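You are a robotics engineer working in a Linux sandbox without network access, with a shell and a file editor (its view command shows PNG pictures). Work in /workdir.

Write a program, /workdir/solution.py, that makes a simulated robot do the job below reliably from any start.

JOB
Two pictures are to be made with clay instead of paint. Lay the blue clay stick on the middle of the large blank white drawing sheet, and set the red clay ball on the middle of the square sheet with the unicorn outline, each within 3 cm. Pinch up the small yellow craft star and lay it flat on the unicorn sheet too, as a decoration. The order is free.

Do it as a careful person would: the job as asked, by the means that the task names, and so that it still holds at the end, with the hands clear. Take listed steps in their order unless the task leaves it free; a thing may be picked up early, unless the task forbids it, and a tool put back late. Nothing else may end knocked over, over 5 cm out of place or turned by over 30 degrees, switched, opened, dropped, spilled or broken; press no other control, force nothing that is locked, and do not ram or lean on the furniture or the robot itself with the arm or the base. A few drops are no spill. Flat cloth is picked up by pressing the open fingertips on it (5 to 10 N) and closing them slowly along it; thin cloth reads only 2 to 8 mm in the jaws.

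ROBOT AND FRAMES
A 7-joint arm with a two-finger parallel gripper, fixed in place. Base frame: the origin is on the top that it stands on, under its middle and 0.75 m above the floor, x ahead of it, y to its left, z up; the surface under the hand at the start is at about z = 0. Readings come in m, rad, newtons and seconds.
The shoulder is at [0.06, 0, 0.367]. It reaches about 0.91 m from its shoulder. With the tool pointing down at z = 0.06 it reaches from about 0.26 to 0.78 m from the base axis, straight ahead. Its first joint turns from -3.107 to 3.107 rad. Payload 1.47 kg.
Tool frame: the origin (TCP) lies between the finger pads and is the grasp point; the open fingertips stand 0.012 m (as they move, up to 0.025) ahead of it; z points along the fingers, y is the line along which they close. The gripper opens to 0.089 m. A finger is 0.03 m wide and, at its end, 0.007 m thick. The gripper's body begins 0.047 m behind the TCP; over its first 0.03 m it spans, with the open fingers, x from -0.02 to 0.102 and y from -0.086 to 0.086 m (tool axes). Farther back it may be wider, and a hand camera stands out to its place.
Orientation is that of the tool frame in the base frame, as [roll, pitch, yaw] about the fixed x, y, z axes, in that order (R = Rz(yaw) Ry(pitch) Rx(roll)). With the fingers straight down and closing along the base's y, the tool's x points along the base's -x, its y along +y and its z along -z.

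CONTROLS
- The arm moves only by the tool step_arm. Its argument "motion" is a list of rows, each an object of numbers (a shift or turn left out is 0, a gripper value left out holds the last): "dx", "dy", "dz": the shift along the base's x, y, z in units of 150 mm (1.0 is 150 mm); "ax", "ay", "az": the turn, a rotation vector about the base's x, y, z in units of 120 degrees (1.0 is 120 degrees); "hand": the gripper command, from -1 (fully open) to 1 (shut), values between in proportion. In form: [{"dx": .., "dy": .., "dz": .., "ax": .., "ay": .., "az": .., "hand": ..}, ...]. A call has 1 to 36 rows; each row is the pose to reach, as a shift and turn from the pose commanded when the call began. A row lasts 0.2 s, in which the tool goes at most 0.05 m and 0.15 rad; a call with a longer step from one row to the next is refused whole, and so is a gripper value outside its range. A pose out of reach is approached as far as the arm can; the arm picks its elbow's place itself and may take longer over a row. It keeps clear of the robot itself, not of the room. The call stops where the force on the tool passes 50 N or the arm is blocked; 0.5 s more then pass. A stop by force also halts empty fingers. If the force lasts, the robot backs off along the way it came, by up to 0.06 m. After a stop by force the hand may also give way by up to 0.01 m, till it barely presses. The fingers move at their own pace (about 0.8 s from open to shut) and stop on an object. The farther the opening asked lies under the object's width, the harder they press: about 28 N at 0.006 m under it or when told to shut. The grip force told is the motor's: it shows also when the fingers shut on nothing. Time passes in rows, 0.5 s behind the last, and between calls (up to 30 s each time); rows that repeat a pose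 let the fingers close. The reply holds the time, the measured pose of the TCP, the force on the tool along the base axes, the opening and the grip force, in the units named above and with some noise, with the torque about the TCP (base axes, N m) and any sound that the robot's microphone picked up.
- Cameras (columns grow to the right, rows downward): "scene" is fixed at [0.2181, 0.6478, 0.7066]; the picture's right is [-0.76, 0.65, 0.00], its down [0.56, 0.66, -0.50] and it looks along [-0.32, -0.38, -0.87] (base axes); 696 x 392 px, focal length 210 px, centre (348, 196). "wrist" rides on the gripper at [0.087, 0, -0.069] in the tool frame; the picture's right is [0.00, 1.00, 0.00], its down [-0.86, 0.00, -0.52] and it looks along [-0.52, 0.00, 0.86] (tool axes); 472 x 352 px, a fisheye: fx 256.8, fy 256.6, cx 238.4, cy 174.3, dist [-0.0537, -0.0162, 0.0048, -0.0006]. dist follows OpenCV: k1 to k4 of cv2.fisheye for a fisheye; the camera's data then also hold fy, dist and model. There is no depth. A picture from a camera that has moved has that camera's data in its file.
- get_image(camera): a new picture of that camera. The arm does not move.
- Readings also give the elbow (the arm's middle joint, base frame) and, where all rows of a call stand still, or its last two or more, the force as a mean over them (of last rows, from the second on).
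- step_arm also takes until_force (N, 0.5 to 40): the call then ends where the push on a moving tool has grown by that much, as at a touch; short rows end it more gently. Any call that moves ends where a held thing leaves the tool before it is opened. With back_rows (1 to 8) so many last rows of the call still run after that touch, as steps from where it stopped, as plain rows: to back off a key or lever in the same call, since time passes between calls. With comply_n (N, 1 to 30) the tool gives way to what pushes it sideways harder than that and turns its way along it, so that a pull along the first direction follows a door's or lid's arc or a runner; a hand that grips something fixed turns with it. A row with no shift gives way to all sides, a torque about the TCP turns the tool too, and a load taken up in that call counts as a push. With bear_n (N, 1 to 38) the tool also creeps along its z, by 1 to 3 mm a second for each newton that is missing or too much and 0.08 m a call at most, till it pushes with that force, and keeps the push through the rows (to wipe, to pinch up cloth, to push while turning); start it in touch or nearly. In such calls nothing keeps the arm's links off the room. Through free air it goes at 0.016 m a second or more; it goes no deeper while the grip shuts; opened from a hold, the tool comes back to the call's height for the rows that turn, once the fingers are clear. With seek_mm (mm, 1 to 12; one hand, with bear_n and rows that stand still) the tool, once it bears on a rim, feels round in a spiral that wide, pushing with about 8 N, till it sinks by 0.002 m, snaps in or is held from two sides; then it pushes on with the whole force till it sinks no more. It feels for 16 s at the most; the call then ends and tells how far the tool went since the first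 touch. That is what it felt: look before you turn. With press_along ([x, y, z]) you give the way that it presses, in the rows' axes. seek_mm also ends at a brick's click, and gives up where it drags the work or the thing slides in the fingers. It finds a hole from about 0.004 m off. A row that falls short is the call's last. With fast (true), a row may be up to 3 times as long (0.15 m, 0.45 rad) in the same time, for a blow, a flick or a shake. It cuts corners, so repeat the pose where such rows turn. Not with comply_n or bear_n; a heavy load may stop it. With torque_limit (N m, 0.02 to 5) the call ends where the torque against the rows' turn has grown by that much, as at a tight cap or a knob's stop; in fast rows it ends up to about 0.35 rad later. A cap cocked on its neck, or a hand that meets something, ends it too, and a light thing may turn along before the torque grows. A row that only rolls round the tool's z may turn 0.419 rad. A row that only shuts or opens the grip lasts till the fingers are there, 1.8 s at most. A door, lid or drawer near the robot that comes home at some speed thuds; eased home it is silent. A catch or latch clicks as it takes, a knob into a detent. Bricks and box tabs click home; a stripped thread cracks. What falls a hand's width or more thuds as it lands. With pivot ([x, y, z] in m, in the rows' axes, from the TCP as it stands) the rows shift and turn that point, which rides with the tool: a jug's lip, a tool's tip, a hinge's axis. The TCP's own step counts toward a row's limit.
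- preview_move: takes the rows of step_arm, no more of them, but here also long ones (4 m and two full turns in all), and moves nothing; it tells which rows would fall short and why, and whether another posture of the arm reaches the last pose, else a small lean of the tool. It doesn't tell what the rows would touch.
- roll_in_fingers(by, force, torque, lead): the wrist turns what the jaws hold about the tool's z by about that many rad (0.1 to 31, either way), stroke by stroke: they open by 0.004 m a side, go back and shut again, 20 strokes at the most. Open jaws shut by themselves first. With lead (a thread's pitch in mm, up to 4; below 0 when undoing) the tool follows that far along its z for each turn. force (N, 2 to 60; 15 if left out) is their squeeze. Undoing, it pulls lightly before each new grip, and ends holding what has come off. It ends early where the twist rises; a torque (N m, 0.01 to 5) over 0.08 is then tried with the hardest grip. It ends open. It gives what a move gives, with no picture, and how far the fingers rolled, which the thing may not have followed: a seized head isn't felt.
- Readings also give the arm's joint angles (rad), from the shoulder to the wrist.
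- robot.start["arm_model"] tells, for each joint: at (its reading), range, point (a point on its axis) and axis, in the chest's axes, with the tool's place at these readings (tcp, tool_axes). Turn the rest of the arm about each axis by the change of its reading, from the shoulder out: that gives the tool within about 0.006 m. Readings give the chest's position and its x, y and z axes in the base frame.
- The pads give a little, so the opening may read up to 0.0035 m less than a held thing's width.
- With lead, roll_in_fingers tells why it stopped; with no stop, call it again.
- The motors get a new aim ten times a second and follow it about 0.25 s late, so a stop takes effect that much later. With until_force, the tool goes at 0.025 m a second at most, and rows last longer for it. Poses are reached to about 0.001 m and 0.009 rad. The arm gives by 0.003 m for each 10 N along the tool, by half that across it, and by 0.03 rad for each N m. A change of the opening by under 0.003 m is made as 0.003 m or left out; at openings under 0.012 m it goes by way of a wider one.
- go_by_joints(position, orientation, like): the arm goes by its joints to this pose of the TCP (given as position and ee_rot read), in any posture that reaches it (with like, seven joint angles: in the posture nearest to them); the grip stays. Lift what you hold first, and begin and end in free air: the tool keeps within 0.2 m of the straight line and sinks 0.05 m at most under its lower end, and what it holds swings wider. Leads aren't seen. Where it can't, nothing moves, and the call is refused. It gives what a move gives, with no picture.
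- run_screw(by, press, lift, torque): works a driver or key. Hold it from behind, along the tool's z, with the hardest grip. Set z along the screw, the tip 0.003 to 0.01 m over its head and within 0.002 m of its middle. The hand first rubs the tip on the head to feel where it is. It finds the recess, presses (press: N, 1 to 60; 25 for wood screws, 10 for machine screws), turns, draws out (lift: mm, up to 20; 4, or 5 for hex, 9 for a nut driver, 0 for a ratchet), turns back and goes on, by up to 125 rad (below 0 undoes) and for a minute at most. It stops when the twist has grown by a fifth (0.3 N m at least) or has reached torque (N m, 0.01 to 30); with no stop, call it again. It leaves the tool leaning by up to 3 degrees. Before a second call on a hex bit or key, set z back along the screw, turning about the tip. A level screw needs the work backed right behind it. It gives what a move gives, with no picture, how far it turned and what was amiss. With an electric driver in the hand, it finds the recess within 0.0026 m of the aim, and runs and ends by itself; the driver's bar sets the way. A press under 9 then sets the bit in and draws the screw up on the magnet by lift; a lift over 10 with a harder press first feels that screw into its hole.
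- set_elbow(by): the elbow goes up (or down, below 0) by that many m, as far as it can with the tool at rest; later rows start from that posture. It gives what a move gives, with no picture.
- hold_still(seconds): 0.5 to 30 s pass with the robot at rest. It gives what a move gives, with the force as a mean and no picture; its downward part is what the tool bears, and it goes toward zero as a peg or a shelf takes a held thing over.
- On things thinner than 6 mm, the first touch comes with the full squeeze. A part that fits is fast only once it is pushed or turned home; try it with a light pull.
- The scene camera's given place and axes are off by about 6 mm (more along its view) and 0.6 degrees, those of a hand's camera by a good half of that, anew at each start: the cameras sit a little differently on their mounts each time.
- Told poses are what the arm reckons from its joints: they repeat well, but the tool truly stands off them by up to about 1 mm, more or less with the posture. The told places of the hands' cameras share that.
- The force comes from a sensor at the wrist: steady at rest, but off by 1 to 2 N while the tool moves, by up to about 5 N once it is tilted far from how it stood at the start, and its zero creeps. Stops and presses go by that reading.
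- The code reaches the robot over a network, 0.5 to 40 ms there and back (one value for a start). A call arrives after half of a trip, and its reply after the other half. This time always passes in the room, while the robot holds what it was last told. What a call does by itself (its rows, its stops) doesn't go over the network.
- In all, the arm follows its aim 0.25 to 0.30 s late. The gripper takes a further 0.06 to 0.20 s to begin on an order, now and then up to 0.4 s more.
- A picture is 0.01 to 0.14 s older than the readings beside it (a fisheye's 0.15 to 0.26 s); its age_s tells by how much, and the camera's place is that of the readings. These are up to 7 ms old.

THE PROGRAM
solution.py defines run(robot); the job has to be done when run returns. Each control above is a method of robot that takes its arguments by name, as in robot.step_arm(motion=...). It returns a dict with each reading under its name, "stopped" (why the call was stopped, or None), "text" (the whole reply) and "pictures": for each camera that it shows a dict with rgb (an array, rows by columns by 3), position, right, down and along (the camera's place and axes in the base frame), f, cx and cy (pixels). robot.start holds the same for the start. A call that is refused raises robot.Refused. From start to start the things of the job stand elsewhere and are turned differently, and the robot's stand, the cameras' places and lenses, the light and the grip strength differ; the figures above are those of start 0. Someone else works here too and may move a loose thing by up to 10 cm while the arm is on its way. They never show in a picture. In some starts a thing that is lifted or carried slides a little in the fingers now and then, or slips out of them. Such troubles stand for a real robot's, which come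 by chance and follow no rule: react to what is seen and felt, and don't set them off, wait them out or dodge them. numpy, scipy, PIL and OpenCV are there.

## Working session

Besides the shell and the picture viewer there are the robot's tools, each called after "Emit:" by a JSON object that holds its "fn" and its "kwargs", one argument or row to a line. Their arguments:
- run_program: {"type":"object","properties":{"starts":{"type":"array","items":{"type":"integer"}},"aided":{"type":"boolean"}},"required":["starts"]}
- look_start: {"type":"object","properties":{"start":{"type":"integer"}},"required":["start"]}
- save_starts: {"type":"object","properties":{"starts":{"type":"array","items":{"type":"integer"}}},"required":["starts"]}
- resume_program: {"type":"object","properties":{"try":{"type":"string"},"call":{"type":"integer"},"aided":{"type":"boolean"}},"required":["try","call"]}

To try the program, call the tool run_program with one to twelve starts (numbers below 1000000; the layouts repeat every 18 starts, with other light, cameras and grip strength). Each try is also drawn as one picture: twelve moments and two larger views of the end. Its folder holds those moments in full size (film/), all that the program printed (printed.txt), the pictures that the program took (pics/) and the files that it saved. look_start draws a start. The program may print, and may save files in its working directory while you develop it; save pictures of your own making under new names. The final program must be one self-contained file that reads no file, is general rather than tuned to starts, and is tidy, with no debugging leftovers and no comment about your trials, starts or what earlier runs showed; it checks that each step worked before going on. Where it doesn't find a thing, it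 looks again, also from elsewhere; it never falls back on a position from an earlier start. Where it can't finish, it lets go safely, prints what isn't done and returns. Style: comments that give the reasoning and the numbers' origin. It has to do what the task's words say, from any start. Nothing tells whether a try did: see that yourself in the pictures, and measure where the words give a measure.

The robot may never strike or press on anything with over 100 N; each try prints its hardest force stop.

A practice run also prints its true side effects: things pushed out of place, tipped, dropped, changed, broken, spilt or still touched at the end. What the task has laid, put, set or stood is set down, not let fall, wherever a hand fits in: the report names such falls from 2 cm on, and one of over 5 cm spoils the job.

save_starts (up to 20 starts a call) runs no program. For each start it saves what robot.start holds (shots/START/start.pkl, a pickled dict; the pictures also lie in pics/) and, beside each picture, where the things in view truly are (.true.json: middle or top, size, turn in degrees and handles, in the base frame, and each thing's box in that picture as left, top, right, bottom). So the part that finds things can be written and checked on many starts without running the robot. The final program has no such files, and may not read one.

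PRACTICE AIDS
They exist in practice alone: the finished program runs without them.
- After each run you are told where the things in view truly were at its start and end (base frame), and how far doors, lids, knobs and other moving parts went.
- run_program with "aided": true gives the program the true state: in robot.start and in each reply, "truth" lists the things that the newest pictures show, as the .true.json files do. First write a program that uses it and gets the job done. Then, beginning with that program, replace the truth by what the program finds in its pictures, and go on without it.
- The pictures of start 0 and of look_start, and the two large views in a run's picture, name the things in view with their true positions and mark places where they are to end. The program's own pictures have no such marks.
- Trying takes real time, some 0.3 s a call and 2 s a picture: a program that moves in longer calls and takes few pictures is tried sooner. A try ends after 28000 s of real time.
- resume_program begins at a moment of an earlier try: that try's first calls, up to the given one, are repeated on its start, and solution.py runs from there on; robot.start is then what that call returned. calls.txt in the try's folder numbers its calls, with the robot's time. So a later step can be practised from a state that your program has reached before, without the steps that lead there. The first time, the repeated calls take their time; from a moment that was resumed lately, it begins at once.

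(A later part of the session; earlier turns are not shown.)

Emit:
{"fn": "run_program", "kwargs": {
  "starts": [1008,1009,1010,1011,1012,1013,1014,1015,1016]
}}

```text
start 1008: the program ran to its end; ended at 168 s after 106 calls; force stops 0; side effects: none; picture: runs/029_start1008/film.png
truly, at the start (base frame, m): clay stick middle [0.283, 0.467, 0.005]; drawing sheet middle [0.099, 0.58, 0.0], its own corners [[0.147, 0.405, 0.0], [0.281, 0.567, 0.0], [0.052, 0.756, 0.0], [-0.082, 0.594, 0.0]], 100% lying open; clay ball middle [0.509, 0.241, 0.008]; unicorn outline sheet middle [0.368, 0.311, 0.0], its own corners [[0.219, 0.303, 0.001], [0.375, 0.163, 0.0], [0.516, 0.319, 0.0], [0.36, 0.459, 0.0]], 100% lying open; craft star middle [0.555, 0.061, 0.003], turned 157.0 degrees; paper sheet middle [0.146, 0.202, 0.0], its own corners [[0.114, 0.023, 0.0], [0.304, 0.112, 0.0], [0.179, 0.381, 0.0], [-0.012, 0.292, 0.0]], 100% lying open; pale paper sheet middle [0.141, 0.233, 0.0], its own corners [[0.105, 0.055, 0.001], [0.297, 0.14, 0.001], [0.176, 0.411, 0.0], [-0.016, 0.326, 0.0]], 100% lying open; paper sheet middle [0.076, 0.146, 0.001], its own corners [[-0.052, 0.017, 0.0], [0.155, -0.018, 0.0], [0.205, 0.274, 0.001], [-0.002, 0.31, 0.001]], 100% lying open; paper sheet middle [0.044, 0.216, 0.001], its own corners [[0.058, 0.034, 0.0], [0.22, 0.168, 0.001], [0.03, 0.395, 0.008], [-0.131, 0.263, 0.001]], 100% lying open; paper sheet middle [-0.017, 0.187, 0.0], its own corners [[-0.011, 0.006, 0.0], [0.156, 0.132, 0.001], [-0.023, 0.369, 0.0], [-0.191, 0.242, 0.0]], 100% lying open
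truly, at the end (base frame, m): clay stick middle [0.101, 0.581, 0.005]; drawing sheet middle [0.099, 0.58, 0.0], its own corners [[0.147, 0.404, 0.0], [0.281, 0.566, 0.0], [0.052, 0.755, 0.0], [-0.082, 0.593, 0.0]], 100% lying open; clay ball middle [0.366, 0.31, 0.008]; unicorn outline sheet middle [0.368, 0.311, 0.0], its own corners [[0.22, 0.304, 0.001], [0.376, 0.163, 0.0], [0.516, 0.319, 0.0], [0.36, 0.46, 0.0]], 100% lying open; craft star middle [0.403, 0.28, 0.003], turned -174.0 degrees; pale paper sheet middle [0.141, 0.233, 0.0], its own corners [[0.105, 0.055, 0.001], [0.297, 0.14, 0.001], [0.176, 0.411, 0.0], [-0.016, 0.326, 0.0]], 100% lying open; paper sheet middle [0.146, 0.202, 0.0], its own corners [[0.114, 0.023, 0.0], [0.304, 0.112, 0.0], [0.179, 0.381, 0.0], [-0.012, 0.292, 0.0]], 100% lying open; paper sheet middle [0.076, 0.146, 0.001], its own corners [[-0.052, 0.017, 0.0], [0.155, -0.018, 0.0], [0.205, 0.274, 0.001], [-0.002, 0.31, 0.001]], 100% lying open; paper sheet middle [0.044, 0.216, 0.001], its own corners [[0.058, 0.034, 0.0], [0.22, 0.168, 0.001], [0.03, 0.395, 0.008], [-0.131, 0.263, 0.001]], 100% lying open
truly, parts that move: pencil tin lid turns from 0 (shut) to 115 (open) degrees: -0 at the start, -0 to -0 on the way, -0 at the end
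Done: the blue clay stick is on the drawing sheet.
Done: the yellow craft star is on the unicorn sheet.
Done: the red clay ball is on the unicorn sheet.

start 1009: the program ran to its end; ended at 190 s after 119 calls; force stops 0; side effects: none; picture: runs/029_start1009/film.png
truly, at the start (base frame, m): clay stick middle [0.283, 0.467, 0.005]; drawing sheet middle [0.099, 0.58, 0.0], its own corners [[0.147, 0.405, 0.0], [0.281, 0.567, 0.0], [0.052, 0.756, 0.0], [-0.082, 0.594, 0.0]], 100% lying open; clay ball middle [0.509, 0.241, 0.008]; unicorn outline sheet middle [0.368, 0.311, 0.0], its own corners [[0.219, 0.303, 0.001], [0.375, 0.163, 0.0], [0.516, 0.319, 0.0], [0.36, 0.459, 0.0]], 100% lying open; craft star middle [0.55, 0.006, 0.003], turned 131.0 degrees; eraser middle [0.658, -0.021, 0.006], turned -45.0 degrees; pencil tin lid middle [0.503, -0.148, 0.017], turned to -0.0 degrees (shut 0.0, open 115.0); pencil tin middle [0.506, -0.145, 0.008], turned -45.0 degrees; small rolling pin middle [0.404, -0.218, 0.015], turned -42.0 degrees; rainbow outline sheet middle [0.795, -0.138, 0.0], its own corners [[0.647, -0.133, 0.0], [0.79, -0.286, 0.0], [0.944, -0.143, 0.0], [0.801, 0.011, 0.0]], 100% lying open; rubber stamp middle [0.665, -0.269, 0.039], turned -35.0 degrees; clay ball middle [0.291, -0.204, 0.012]; clay ball middle [0.266, -0.225, 0.013]
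truly, at the end (base frame, m): clay stick middle [0.099, 0.58, 0.005]; drawing sheet middle [0.099, 0.581, 0.0], its own corners [[0.146, 0.405, 0.0], [0.28, 0.567, 0.0], [0.052, 0.756, 0.0], [-0.082, 0.594, 0.0]], 100% lying open; clay ball middle [0.368, 0.311, 0.009]; unicorn outline sheet middle [0.368, 0.312, 0.0], its own corners [[0.22, 0.305, 0.001], [0.376, 0.164, 0.0], [0.517, 0.319, 0.0], [0.361, 0.46, 0.0]], 100% lying open; craft star middle [0.402, 0.28, 0.003], turned 166.0 degrees; pale paper sheet middle [0.141, 0.233, 0.0], its own corners [[0.105, 0.055, 0.001], [0.297, 0.14, 0.001], [0.176, 0.411, 0.0], [-0.016, 0.326, 0.0]], 100% lying open; paper sheet middle [0.146, 0.202, 0.0], its own corners [[0.114, 0.023, 0.0], [0.304, 0.112, 0.0], [0.179, 0.381, 0.0], [-0.012, 0.292, 0.0]], 100% lying open; paper sheet middle [0.076, 0.146, 0.001], its own corners [[-0.052, 0.017, 0.0], [0.155, -0.018, 0.0], [0.205, 0.274, 0.001], [-0.002, 0.31, 0.001]], 100% lying open; paper sheet middle [0.044, 0.216, 0.001], its own corners [[0.058, 0.034, 0.0], [0.22, 0.168, 0.001], [0.03, 0.395, 0.008], [-0.131, 0.263, 0.001]], 100% lying open
truly, parts that move: pencil tin lid turns from 0 (shut) to 115 (open) degrees: -0 at the start, -0 to -0 on the way, -0 at the end
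Done: the blue clay stick is on the drawing sheet.
Done: the yellow craft star is on the unicorn sheet.
Done: the red clay ball is on the unicorn sheet.

start 1010: the program ran to its end; ended at 174 s after 108 calls; force stops 0; side effects: none; picture: runs/029_start1010/film.png
truly, at the start (base frame, m): clay stick middle [0.247, 0.502, 0.005]; drawing sheet middle [0.064, 0.616, 0.0], its own corners [[0.111, 0.44, 0.0], [0.245, 0.602, 0.0], [0.016, 0.791, 0.0], [-0.118, 0.629, 0.0]], 100% lying open; clay ball middle [0.473, 0.276, 0.008]; unicorn outline sheet middle [0.332, 0.347, 0.0], its own corners [[0.184, 0.339, 0.001], [0.34, 0.198, 0.0], [0.48, 0.354, 0.0], [0.324, 0.495, 0.0]], 100% lying open; craft star middle [0.547, 0.261, 0.003], turned 103.0 degrees; pale paper sheet middle [0.105, 0.268, 0.0], its own corners [[0.07, 0.09, 0.001], [0.262, 0.175, 0.001], [0.141, 0.447, 0.0], [-0.051, 0.361, 0.0]], 100% lying open; paper sheet middle [0.111, 0.237, 0.0], its own corners [[0.078, 0.058, 0.0], [0.269, 0.147, 0.0], [0.143, 0.416, 0.0], [-0.047, 0.328, 0.0]], 100% lying open; paper sheet middle [0.041, 0.181, 0.001], its own corners [[-0.088, 0.053, 0.0], [0.119, 0.017, 0.0], [0.169, 0.31, 0.001], [-0.038, 0.345, 0.001]], 100% lying open; paper sheet middle [0.009, 0.251, 0.001], its own corners [[0.023, 0.07, 0.0], [0.185, 0.204, 0.001], [-0.006, 0.431, 0.008], [-0.167, 0.298, 0.001]], 100% lying open
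truly, at the end (base frame, m): clay stick middle [0.064, 0.618, 0.005]; drawing sheet middle [0.064, 0.616, 0.0], its own corners [[0.112, 0.44, 0.0], [0.245, 0.602, 0.0], [0.016, 0.791, 0.0], [-0.118, 0.629, 0.0]], 100% lying open; clay ball middle [0.33, 0.347, 0.008]; unicorn outline sheet middle [0.333, 0.348, 0.0], its own corners [[0.185, 0.34, 0.001], [0.342, 0.2, 0.0], [0.481, 0.357, 0.0], [0.325, 0.497, 0.0]], 100% lying open; craft star middle [0.366, 0.315, 0.003], turned 119.0 degrees; pale paper sheet middle [0.105, 0.268, 0.0], its own corners [[0.07, 0.09, 0.001], [0.262, 0.175, 0.001], [0.141, 0.447, 0.0], [-0.051, 0.361, 0.0]], 100% lying open; paper sheet middle [0.111, 0.237, 0.0], its own corners [[0.078, 0.058, 0.0], [0.269, 0.147, 0.0], [0.143, 0.416, 0.0], [-0.047, 0.328, 0.0]], 100% lying open; paper sheet middle [0.041, 0.181, 0.001], its own corners [[-0.088, 0.053, 0.0], [0.119, 0.017, 0.0], [0.169, 0.31, 0.001], [-0.038, 0.345, 0.001]], 100% lying open; paper sheet middle [0.009, 0.251, 0.001], its own corners [[0.023, 0.07, 0.0], [0.185, 0.204, 0.001], [-0.006, 0.431, 0.008], [-0.167, 0.298, 0.001]], 100% lying open
truly, parts that move: pencil tin lid turns from 0 (shut) to 115 (open) degrees: -0 at the start, -0 to -0 on the way, -0 at the end
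Done: the blue clay stick is on the drawing sheet.
Done: the yellow craft star is on the unicorn sheet.
Done: the red clay ball is on the unicorn sheet.

start 1011: the program ran to its end; ended at 188 s after 110 calls; force stops 0; side effects: none; picture: runs/029_start1011/film.png
truly, at the start (base frame, m): clay stick middle [0.176, 0.502, 0.005]; drawing sheet middle [-0.007, 0.616, 0.0], its own corners [[0.041, 0.44, 0.0], [0.174, 0.602, 0.0], [-0.055, 0.791, 0.0], [-0.188, 0.629, 0.0]], 100% lying open; clay ball middle [0.402, 0.276, 0.008]; unicorn outline sheet middle [0.261, 0.347, 0.0], its own corners [[0.113, 0.339, 0.001], [0.269, 0.198, 0.0], [0.41, 0.354, 0.0], [0.254, 0.495, 0.0]], 100% lying open; craft star middle [0.57, 0.061, 0.003], turned 62.0 degrees; pale paper sheet middle [0.035, 0.268, 0.0], its own corners [[-0.001, 0.09, 0.001], [0.191, 0.175, 0.001], [0.07, 0.447, 0.0], [-0.122, 0.361, 0.0]], 100% lying open; paper sheet middle [0.04, 0.237, 0.0], its own corners [[0.008, 0.058, 0.0], [0.198, 0.147, 0.0], [0.073, 0.416, 0.0], [-0.118, 0.328, 0.0]], 100% lying open
truly, at the end (base frame, m): clay stick middle [-0.01, 0.618, 0.005]; drawing sheet middle [-0.007, 0.616, 0.0], its own corners [[0.041, 0.44, 0.0], [0.174, 0.602, 0.0], [-0.055, 0.791, 0.0], [-0.188, 0.629, 0.0]], 100% lying open; clay ball middle [0.261, 0.347, 0.009]; unicorn outline sheet middle [0.261, 0.346, 0.0], its own corners [[0.113, 0.338, 0.001], [0.269, 0.198, 0.0], [0.409, 0.354, 0.0], [0.253, 0.495, 0.0]], 100% lying open; craft star middle [0.301, 0.314, 0.003], turned 103.0 degrees; pale paper sheet middle [0.035, 0.268, 0.0], its own corners [[-0.001, 0.09, 0.001], [0.191, 0.175, 0.001], [0.07, 0.447, 0.0], [-0.122, 0.361, 0.0]], 100%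 lying open; paper sheet middle [0.04, 0.237, 0.0], its own corners [[0.008, 0.058, 0.0], [0.198, 0.147, 0.0], [0.073, 0.416, 0.0], [-0.118, 0.328, 0.0]], 100% lying open; paper sheet middle [-0.03, 0.181, 0.001], its own corners [[-0.158, 0.053, 0.0], [0.049, 0.017, 0.0], [0.099, 0.31, 0.001], [-0.108, 0.345, 0.001]], 100% lying open; paper sheet middle [-0.062, 0.251, 0.001], its own corners [[-0.048, 0.07, 0.0], [0.114, 0.204, 0.001], [-0.076, 0.43, 0.008], [-0.237, 0.298, 0.001]], 100% lying open
truly, parts that move: pencil tin lid turns from 0 (shut) to 115 (open) degrees: -0 at the start, -0 to -0 on the way, -0 at the end
Done: the blue clay stick is on the drawing sheet.
Done: the yellow craft star is on the unicorn sheet.
Done: the red clay ball is on the unicorn sheet.

start 1012: the program ran to its end; ended at 173 s after 106 calls; force stops 0; side effects: none; picture: runs/029_start1012/film.png
truly, at the start (base frame, m): clay stick middle [0.283, 0.467, 0.005]; drawing sheet middle [0.099, 0.58, 0.0], its own corners [[0.147, 0.405, 0.0], [0.281, 0.567, 0.0], [0.051, 0.756, 0.0], [-0.082, 0.594, 0.0]], 100% lying open; clay ball middle [0.509, 0.241, 0.008]; unicorn outline sheet middle [0.368, 0.311, 0.0], its own corners [[0.219, 0.303, 0.001], [0.375, 0.163, 0.0], [0.516, 0.319, 0.0], [0.36, 0.46, 0.0]], 100% lying open; craft star middle [0.345, 0.002, 0.003], turned 18.0 degrees; pencil tin lid middle [0.503, -0.148, 0.017], turned to -0.0 degrees (shut 0.0, open 115.0); small rolling pin middle [0.404, -0.218, 0.015], turned -42.0 degrees; pencil tin middle [0.506, -0.145, 0.008], turned -45.0 degrees; clay ball middle [0.291, -0.203, 0.012]; clay ball middle [0.267, -0.225, 0.013]; sharpener switch middle [0.465, -0.422, 0.102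], slid to 0.0 (shut 0.0, open 0.012); modelling board middle [0.318, -0.297, 0.003], turned -43.0 degrees; clay ball middle [0.247, -0.252, 0.013]; rubber stamp middle [0.665, -0.268, 0.039], turned -35.0 degrees; eraser middle [0.658, -0.021, 0.006], turned -45.0 degrees; craft star middle [0.576, -0.339, 0.007], turned 29.0 degrees
truly, at the end (base frame, m): clay stick middle [0.097, 0.581, 0.005]; drawing sheet middle [0.099, 0.58, 0.0], its own corners [[0.147, 0.404, 0.0], [0.28, 0.566, 0.0], [0.051, 0.755, 0.0], [-0.082, 0.593, 0.0]], 100% lying open; clay ball middle [0.364, 0.314, 0.008]; unicorn outline sheet middle [0.368, 0.312, 0.0], its own corners [[0.219, 0.304, 0.001], [0.376, 0.164, 0.0], [0.516, 0.32, 0.0], [0.359, 0.46, 0.0]], 100% lying open; craft star middle [0.367, 0.262, 0.003], turned 54.0 degrees; pale paper sheet middle [0.141, 0.233, 0.0], its own corners [[0.105, 0.055, 0.001], [0.297, 0.14, 0.001], [0.176, 0.411, 0.0], [-0.016, 0.326, 0.0]], 100% lying open; paper sheet middle [0.146, 0.202, 0.0], its own corners [[0.114, 0.023, 0.0], [0.304, 0.112, 0.0], [0.179, 0.381, 0.0], [-0.012, 0.292, 0.0]], 100% lying open; paper sheet middle [0.076, 0.146, 0.001], its own corners [[-0.052, 0.017, 0.0], [0.155, -0.018, 0.0], [0.205, 0.274, 0.001], [-0.002, 0.31, 0.001]], 100% lying open; paper sheet middle [0.044, 0.216, 0.001], its own corners [[0.058, 0.034, 0.0], [0.22, 0.168, 0.001], [0.03, 0.395, 0.008], [-0.131, 0.263, 0.001]], 100% lying open
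truly, parts that move: pencil tin lid turns from 0 (shut) to 115 (open) degrees: -0 at the start, -0 to -0 on the way, -0 at the end; sharpener switch slides from 0 (shut) to 12 (open) mm: 0 at the start, 0 to 0 on the way, 0 at the end
Done: the blue clay stick is on the drawing sheet.
Done: the yellow craft star is on the unicorn sheet.
Done: the red clay ball is on the unicorn sheet.

start 1013: the program ran to its end; ended at 184 s after 124 calls; force stops 0; side effects: none; picture: runs/029_start1013/film.png
truly, at the start (base frame, m): clay stick middle [0.247, 0.502, 0.005]; drawing sheet middle [0.064, 0.616, 0.0], its own corners [[0.111, 0.44, 0.0], [0.245, 0.602, 0.0], [0.016, 0.791, 0.0], [-0.118, 0.629, 0.0]], 100% lying open; clay ball middle [0.473, 0.276, 0.008]; unicorn outline sheet middle [0.332, 0.347, 0.0], its own corners [[0.184, 0.339, 0.001], [0.34, 0.198, 0.0], [0.48, 0.354, 0.0], [0.324, 0.495, 0.0]], 100% lying open; craft star middle [0.46, 0.09, 0.003], turned 104.0 degrees; paper sheet middle [0.111, 0.237, 0.0], its own corners [[0.078, 0.058, 0.0], [0.269, 0.147, 0.0], [0.143, 0.416, 0.0], [-0.047, 0.328, 0.0]], 100% lying open; pale paper sheet middle [0.105, 0.268, 0.0], its own corners [[0.07, 0.09, 0.001], [0.262, 0.175, 0.001], [0.141, 0.447, 0.0], [-0.051, 0.361, 0.0]], 100% lying open; paper sheet middle [0.041, 0.181, 0.001], its own corners [[-0.088, 0.053, 0.0], [0.119, 0.017, 0.0], [0.169, 0.31, 0.001], [-0.038, 0.345, 0.001]], 100% lying open; paper sheet middle [0.009, 0.251, 0.001], its own corners [[0.023, 0.07, 0.0], [0.185, 0.204, 0.001], [-0.006, 0.431, 0.008], [-0.167, 0.298, 0.001]], 100% lying open; pencil tin lid middle [0.468, -0.112, 0.017], turned to -0.0 degrees (shut 0.0, open 115.0); eraser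 middle [0.622, 0.014, 0.006], turned -45.0 degrees; pencil tin middle [0.47, -0.109, 0.008], turned -45.0 degrees; clay ball middle [0.255, -0.168, 0.012]
truly, at the end (base frame, m): clay stick middle [0.064, 0.617, 0.005]; drawing sheet middle [0.064, 0.616, 0.0], its own corners [[0.111, 0.44, 0.0], [0.245, 0.602, 0.0], [0.016, 0.791, 0.0], [-0.118, 0.629, 0.0]], 100% lying open; clay ball middle [0.332, 0.345, 0.008]; unicorn outline sheet middle [0.331, 0.347, 0.0], its own corners [[0.183, 0.339, 0.001], [0.339, 0.199, 0.0], [0.479, 0.355, 0.0], [0.323, 0.495, 0.0]], 100% lying open; craft star middle [0.368, 0.311, 0.003], turned 134.0 degrees; pale paper sheet middle [0.105, 0.268, 0.0], its own corners [[0.07, 0.09, 0.001], [0.262, 0.175, 0.001], [0.141, 0.447, 0.0], [-0.051, 0.361, 0.0]], 100% lying open; paper sheet middle [0.111, 0.237, 0.0], its own corners [[0.078, 0.058, 0.0], [0.269, 0.147, 0.0], [0.143, 0.416, 0.0], [-0.047, 0.328, 0.0]], 100% lying open; paper sheet middle [0.041, 0.181, 0.001], its own corners [[-0.088, 0.053, 0.0], [0.119, 0.017, 0.0], [0.169, 0.31, 0.001], [-0.038, 0.345, 0.001]], 100% lying open; paper sheet middle [0.009, 0.251, 0.001], its own corners [[0.023, 0.07, 0.0], [0.185, 0.204, 0.001], [-0.006, 0.431, 0.008], [-0.167, 0.298, 0.001]], 100% lying open
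truly, parts that move: pencil tin lid turns from 0 (shut) to 115 (open) degrees: -0 at the start, -0 to -0 on the way, -0 at the end
The yellow craft star slipped out; looking for it.
Done: the blue clay stick is on the drawing sheet.
Done: the yellow craft star is on the unicorn sheet.
Done: the red clay ball is on the unicorn sheet.

start 1014: the program ran to its end; ended at 177 s after 111 calls; force stops 0; side effects: none; picture: runs/029_start1014/film.png
truly, at the start (base frame, m): clay stick middle [0.212, 0.467, 0.005]; drawing sheet middle [0.029, 0.58, 0.0], its own corners [[0.076, 0.405, 0.0], [0.21, 0.567, 0.0], [-0.019, 0.756, 0.0], [-0.153, 0.594, 0.0]], 100% lying open; clay ball middle [0.438, 0.241, 0.008]; unicorn outline sheet middle [0.297, 0.311, 0.0], its own corners [[0.149, 0.303, 0.001], [0.305, 0.163, 0.0], [0.445, 0.319, 0.0], [0.289, 0.459, 0.0]], 100% lying open; craft star middle [0.353, 0.014, 0.003], turned -156.0 degrees; eraser middle [0.587, -0.021, 0.006], turned -45.0 degrees; pencil tin lid middle [0.432, -0.148, 0.017], turned to -0.0 degrees (shut 0.0, open 115.0); pencil tin middle [0.435, -0.145, 0.008], turned -45.0 degrees; rainbow outline sheet middle [0.725, -0.138, 0.0], its own corners [[0.576, -0.133, 0.0], [0.72, -0.286, 0.0], [0.873, -0.143, 0.0], [0.73, 0.011, 0.0]], 100% lying open; rubber stamp middle [0.594, -0.269, 0.039], turned -35.0 degrees; small rolling pin middle [0.333, -0.218, 0.015], turned -42.0 degrees; craft star middle [0.505, -0.339, 0.007], turned 29.0 degrees
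truly, at the end (base frame, m): clay stick middle [0.027, 0.581, 0.005]; drawing sheet middle [0.029, 0.581, 0.0], its own corners [[0.076, 0.405, 0.0], [0.21, 0.567, 0.0], [-0.019, 0.756, 0.0], [-0.153, 0.595, 0.0]], 100% lying open; clay ball middle [0.295, 0.309, 0.009]; unicorn outline sheet middle [0.297, 0.31, 0.0], its own corners [[0.148, 0.303, 0.001], [0.304, 0.162, 0.0], [0.445, 0.317, 0.0], [0.289, 0.458, 0.0]], 100% lying open; craft star middle [0.294, 0.261, 0.003], turned -117.0 degrees; pale paper sheet middle [0.07, 0.233, 0.0], its own corners [[0.034, 0.055, 0.001], [0.226, 0.14, 0.001], [0.106, 0.411, 0.0], [-0.086, 0.326, 0.0]], 100% lying open; paper sheet middle [0.076, 0.202, 0.0], its own corners [[0.043, 0.023, 0.0], [0.234, 0.112, 0.0], [0.108, 0.381, 0.0], [-0.082, 0.292, 0.0]], 100% lying open; paper sheet middle [0.006, 0.146, 0.001], its own corners [[-0.123, 0.017, 0.0], [0.084, -0.018, 0.0], [0.134, 0.274, 0.001], [-0.073, 0.31, 0.001]], 100% lying open; paper sheet middle [-0.026, 0.216, 0.001], its own corners [[-0.012, 0.034, 0.0], [0.149, 0.168, 0.001], [-0.041, 0.395, 0.008], [-0.202, 0.263, 0.001]], 100% lying open
truly, parts that move: pencil tin lid turns from 0 (shut) to 115 (open) degrees: -0 at the start, -0 to -0 on the way, -0 at the end
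Done: the blue clay stick is on the drawing sheet.
Done: the yellow craft star is on the unicorn sheet.
Done: the red clay ball is on the unicorn sheet.

start 1015: the program ran to its end; ended at 181 s after 109 calls; force stops 0; side effects: none; picture: runs/029_start1015/film.png
truly, at the start (base frame, m): clay stick middle [0.247, 0.502, 0.005]; drawing sheet middle [0.064, 0.616, 0.0], its own corners [[0.111, 0.44, 0.0], [0.245, 0.602, 0.0], [0.016, 0.791, 0.0], [-0.118, 0.629, 0.0]], 100% lying open; clay ball middle [0.473, 0.276, 0.008]; unicorn outline sheet middle [0.332, 0.347, 0.0], its own corners [[0.184, 0.339, 0.001], [0.34, 0.198, 0.0], [0.48, 0.354, 0.0], [0.324, 0.495, 0.0]], 100% lying open; craft star middle [0.543, 0.045, 0.003], turned -25.0 degrees; pale paper sheet middle [0.105, 0.268, 0.0], its own corners [[0.07, 0.09, 0.001], [0.262, 0.175, 0.001], [0.141, 0.447, 0.0], [-0.051, 0.361, 0.0]], 100% lying open; paper sheet middle [0.111, 0.237, 0.0], its own corners [[0.078, 0.058, 0.0], [0.269, 0.147, 0.0], [0.143, 0.416, 0.0], [-0.047, 0.328, 0.0]], 100% lying open; paper sheet middle [0.009, 0.251, 0.001], its own corners [[0.023, 0.07, 0.0], [0.185, 0.204, 0.001], [-0.006, 0.431, 0.008], [-0.167, 0.298, 0.001]], 100% lying open; pencil middle [-0.131, 0.559, 0.003], turned 130.0 degrees; paper sheet middle [0.041, 0.181, 0.001], its own corners [[-0.088, 0.053, 0.0], [0.119, 0.017, 0.0], [0.169, 0.31, 0.001], [-0.038, 0.345, 0.001]], 100% lying open; paper sheet middle [-0.053, 0.223, 0.0], its own corners [[-0.047, 0.041, 0.0], [0.121, 0.168, 0.001], [-0.059, 0.404, 0.0], [-0.226, 0.278, 0.0]], 100% lying open
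truly, at the end (base frame, m): clay stick middle [0.062, 0.618, 0.005]; drawing sheet middle [0.064, 0.616, 0.0], its own corners [[0.112, 0.44, 0.0], [0.245, 0.602, 0.0], [0.016, 0.791, 0.0], [-0.117, 0.63, 0.0]], 100% lying open; clay ball middle [0.33, 0.345, 0.008]; unicorn outline sheet middle [0.333, 0.347, 0.0], its own corners [[0.184, 0.339, 0.001], [0.34, 0.198, 0.0], [0.481, 0.354, 0.0], [0.325, 0.495, 0.0]], 100% lying open; craft star middle [0.369, 0.312, 0.003], turned 11.0 degrees; pale paper sheet middle [0.105, 0.268, 0.0], its own corners [[0.07, 0.09, 0.001], [0.262, 0.175, 0.001], [0.141, 0.447, 0.0], [-0.051, 0.361, 0.0]], 100% lying open; paper sheet middle [0.111, 0.237, 0.0], its own corners [[0.078, 0.058, 0.0], [0.269, 0.147, 0.0], [0.143, 0.416, 0.0], [-0.047, 0.328, 0.0]], 100% lying open; paper sheet middle [0.041, 0.181, 0.001], its own corners [[-0.088, 0.053, 0.0], [0.119, 0.017, 0.0], [0.169, 0.31, 0.001], [-0.038, 0.345, 0.001]], 100% lying open; paper sheet middle [0.009, 0.251, 0.001], its own corners [[0.023, 0.07, 0.0], [0.185, 0.204, 0.001], [-0.006, 0.431, 0.008], [-0.167, 0.298, 0.001]], 100% lying open
truly, parts that move: pencil tin lid turns from 0 (shut) to 115 (open) degrees: -0 at the start, -0 to -0 on the way, -0 at the end
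Done: the blue clay stick is on the drawing sheet.
Done: the yellow craft star is on the unicorn sheet.
Done: the red clay ball is on the unicorn sheet.

start 1016: the program ran to its end; ended at 176 s after 109 calls; force stops 0; side effects: none; picture: runs/029_start1016/film.png
truly, at the start (base frame, m): clay stick middle [0.283, 0.467, 0.005]; drawing sheet middle [0.099, 0.58, 0.0], its own corners [[0.147, 0.405, 0.0], [0.281, 0.567, 0.0], [0.052, 0.756, 0.0], [-0.082, 0.594, 0.0]], 100% lying open; clay ball middle [0.509, 0.241, 0.008]; unicorn outline sheet middle [0.368, 0.311, 0.0], its own corners [[0.219, 0.303, 0.001], [0.375, 0.163, 0.0], [0.516, 0.319, 0.0], [0.36, 0.459, 0.0]], 100% lying open; craft star middle [0.515, 0.061, 0.003], turned -52.0 degrees; eraser middle [0.658, -0.021, 0.006], turned -45.0 degrees; pencil tin lid middle [0.503, -0.148, 0.017], turned to -0.0 degrees (shut 0.0, open 115.0); pencil tin middle [0.506, -0.145, 0.008], turned -45.0 degrees; small rolling pin middle [0.404, -0.218, 0.015], turned -42.0 degrees; rainbow outline sheet middle [0.795, -0.138, 0.0], its own corners [[0.647, -0.133, 0.0], [0.79, -0.286, 0.0], [0.944, -0.143, 0.0], [0.801, 0.011, 0.0]], 100% lying open; rubber stamp middle [0.665, -0.269, 0.039], turned -35.0 degrees; clay ball middle [0.291, -0.204, 0.012]
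truly, at the end (base frame, m): clay stick middle [0.1, 0.581, 0.005]; drawing sheet middle [0.099, 0.58, 0.0], its own corners [[0.146, 0.404, 0.0], [0.28, 0.566, 0.0], [0.052, 0.756, 0.0], [-0.082, 0.594, 0.0]], 100% lying open; clay ball middle [0.367, 0.309, 0.008]; unicorn outline sheet middle [0.368, 0.311, 0.0], its own corners [[0.219, 0.303, 0.001], [0.376, 0.163, 0.0], [0.516, 0.319, 0.0], [0.359, 0.459, 0.0]], 100% lying open; craft star middle [0.402, 0.277, 0.003], turned -23.0 degrees; pale paper sheet middle [0.141, 0.233, 0.0], its own corners [[0.105, 0.055, 0.001], [0.297, 0.14, 0.001], [0.176, 0.411, 0.0], [-0.016, 0.326, 0.0]], 100% lying open; paper sheet middle [0.146, 0.202, 0.0], its own corners [[0.114, 0.023, 0.0], [0.304, 0.112, 0.0], [0.179, 0.381, 0.0], [-0.012, 0.292, 0.0]], 100% lying open; paper sheet middle [0.076, 0.146, 0.001], its own corners [[-0.052, 0.017, 0.0], [0.155, -0.018, 0.0], [0.205, 0.274, 0.001], [-0.002, 0.31, 0.001]], 100% lying open; paper sheet middle [0.044, 0.216, 0.001], its own corners [[0.058, 0.034, 0.0], [0.22, 0.168, 0.001], [0.03, 0.395, 0.008], [-0.131, 0.263, 0.001]], 100% lying open
truly, parts that move: pencil tin lid turns from 0 (shut) to 115 (open) degrees: -0 at the start, -0 to -0 on the way, -0 at the end
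Done: the blue clay stick is on the drawing sheet.
Done: the yellow craft star is on the unicorn sheet.
Done: the red clay ball is on the unicorn sheet.
```

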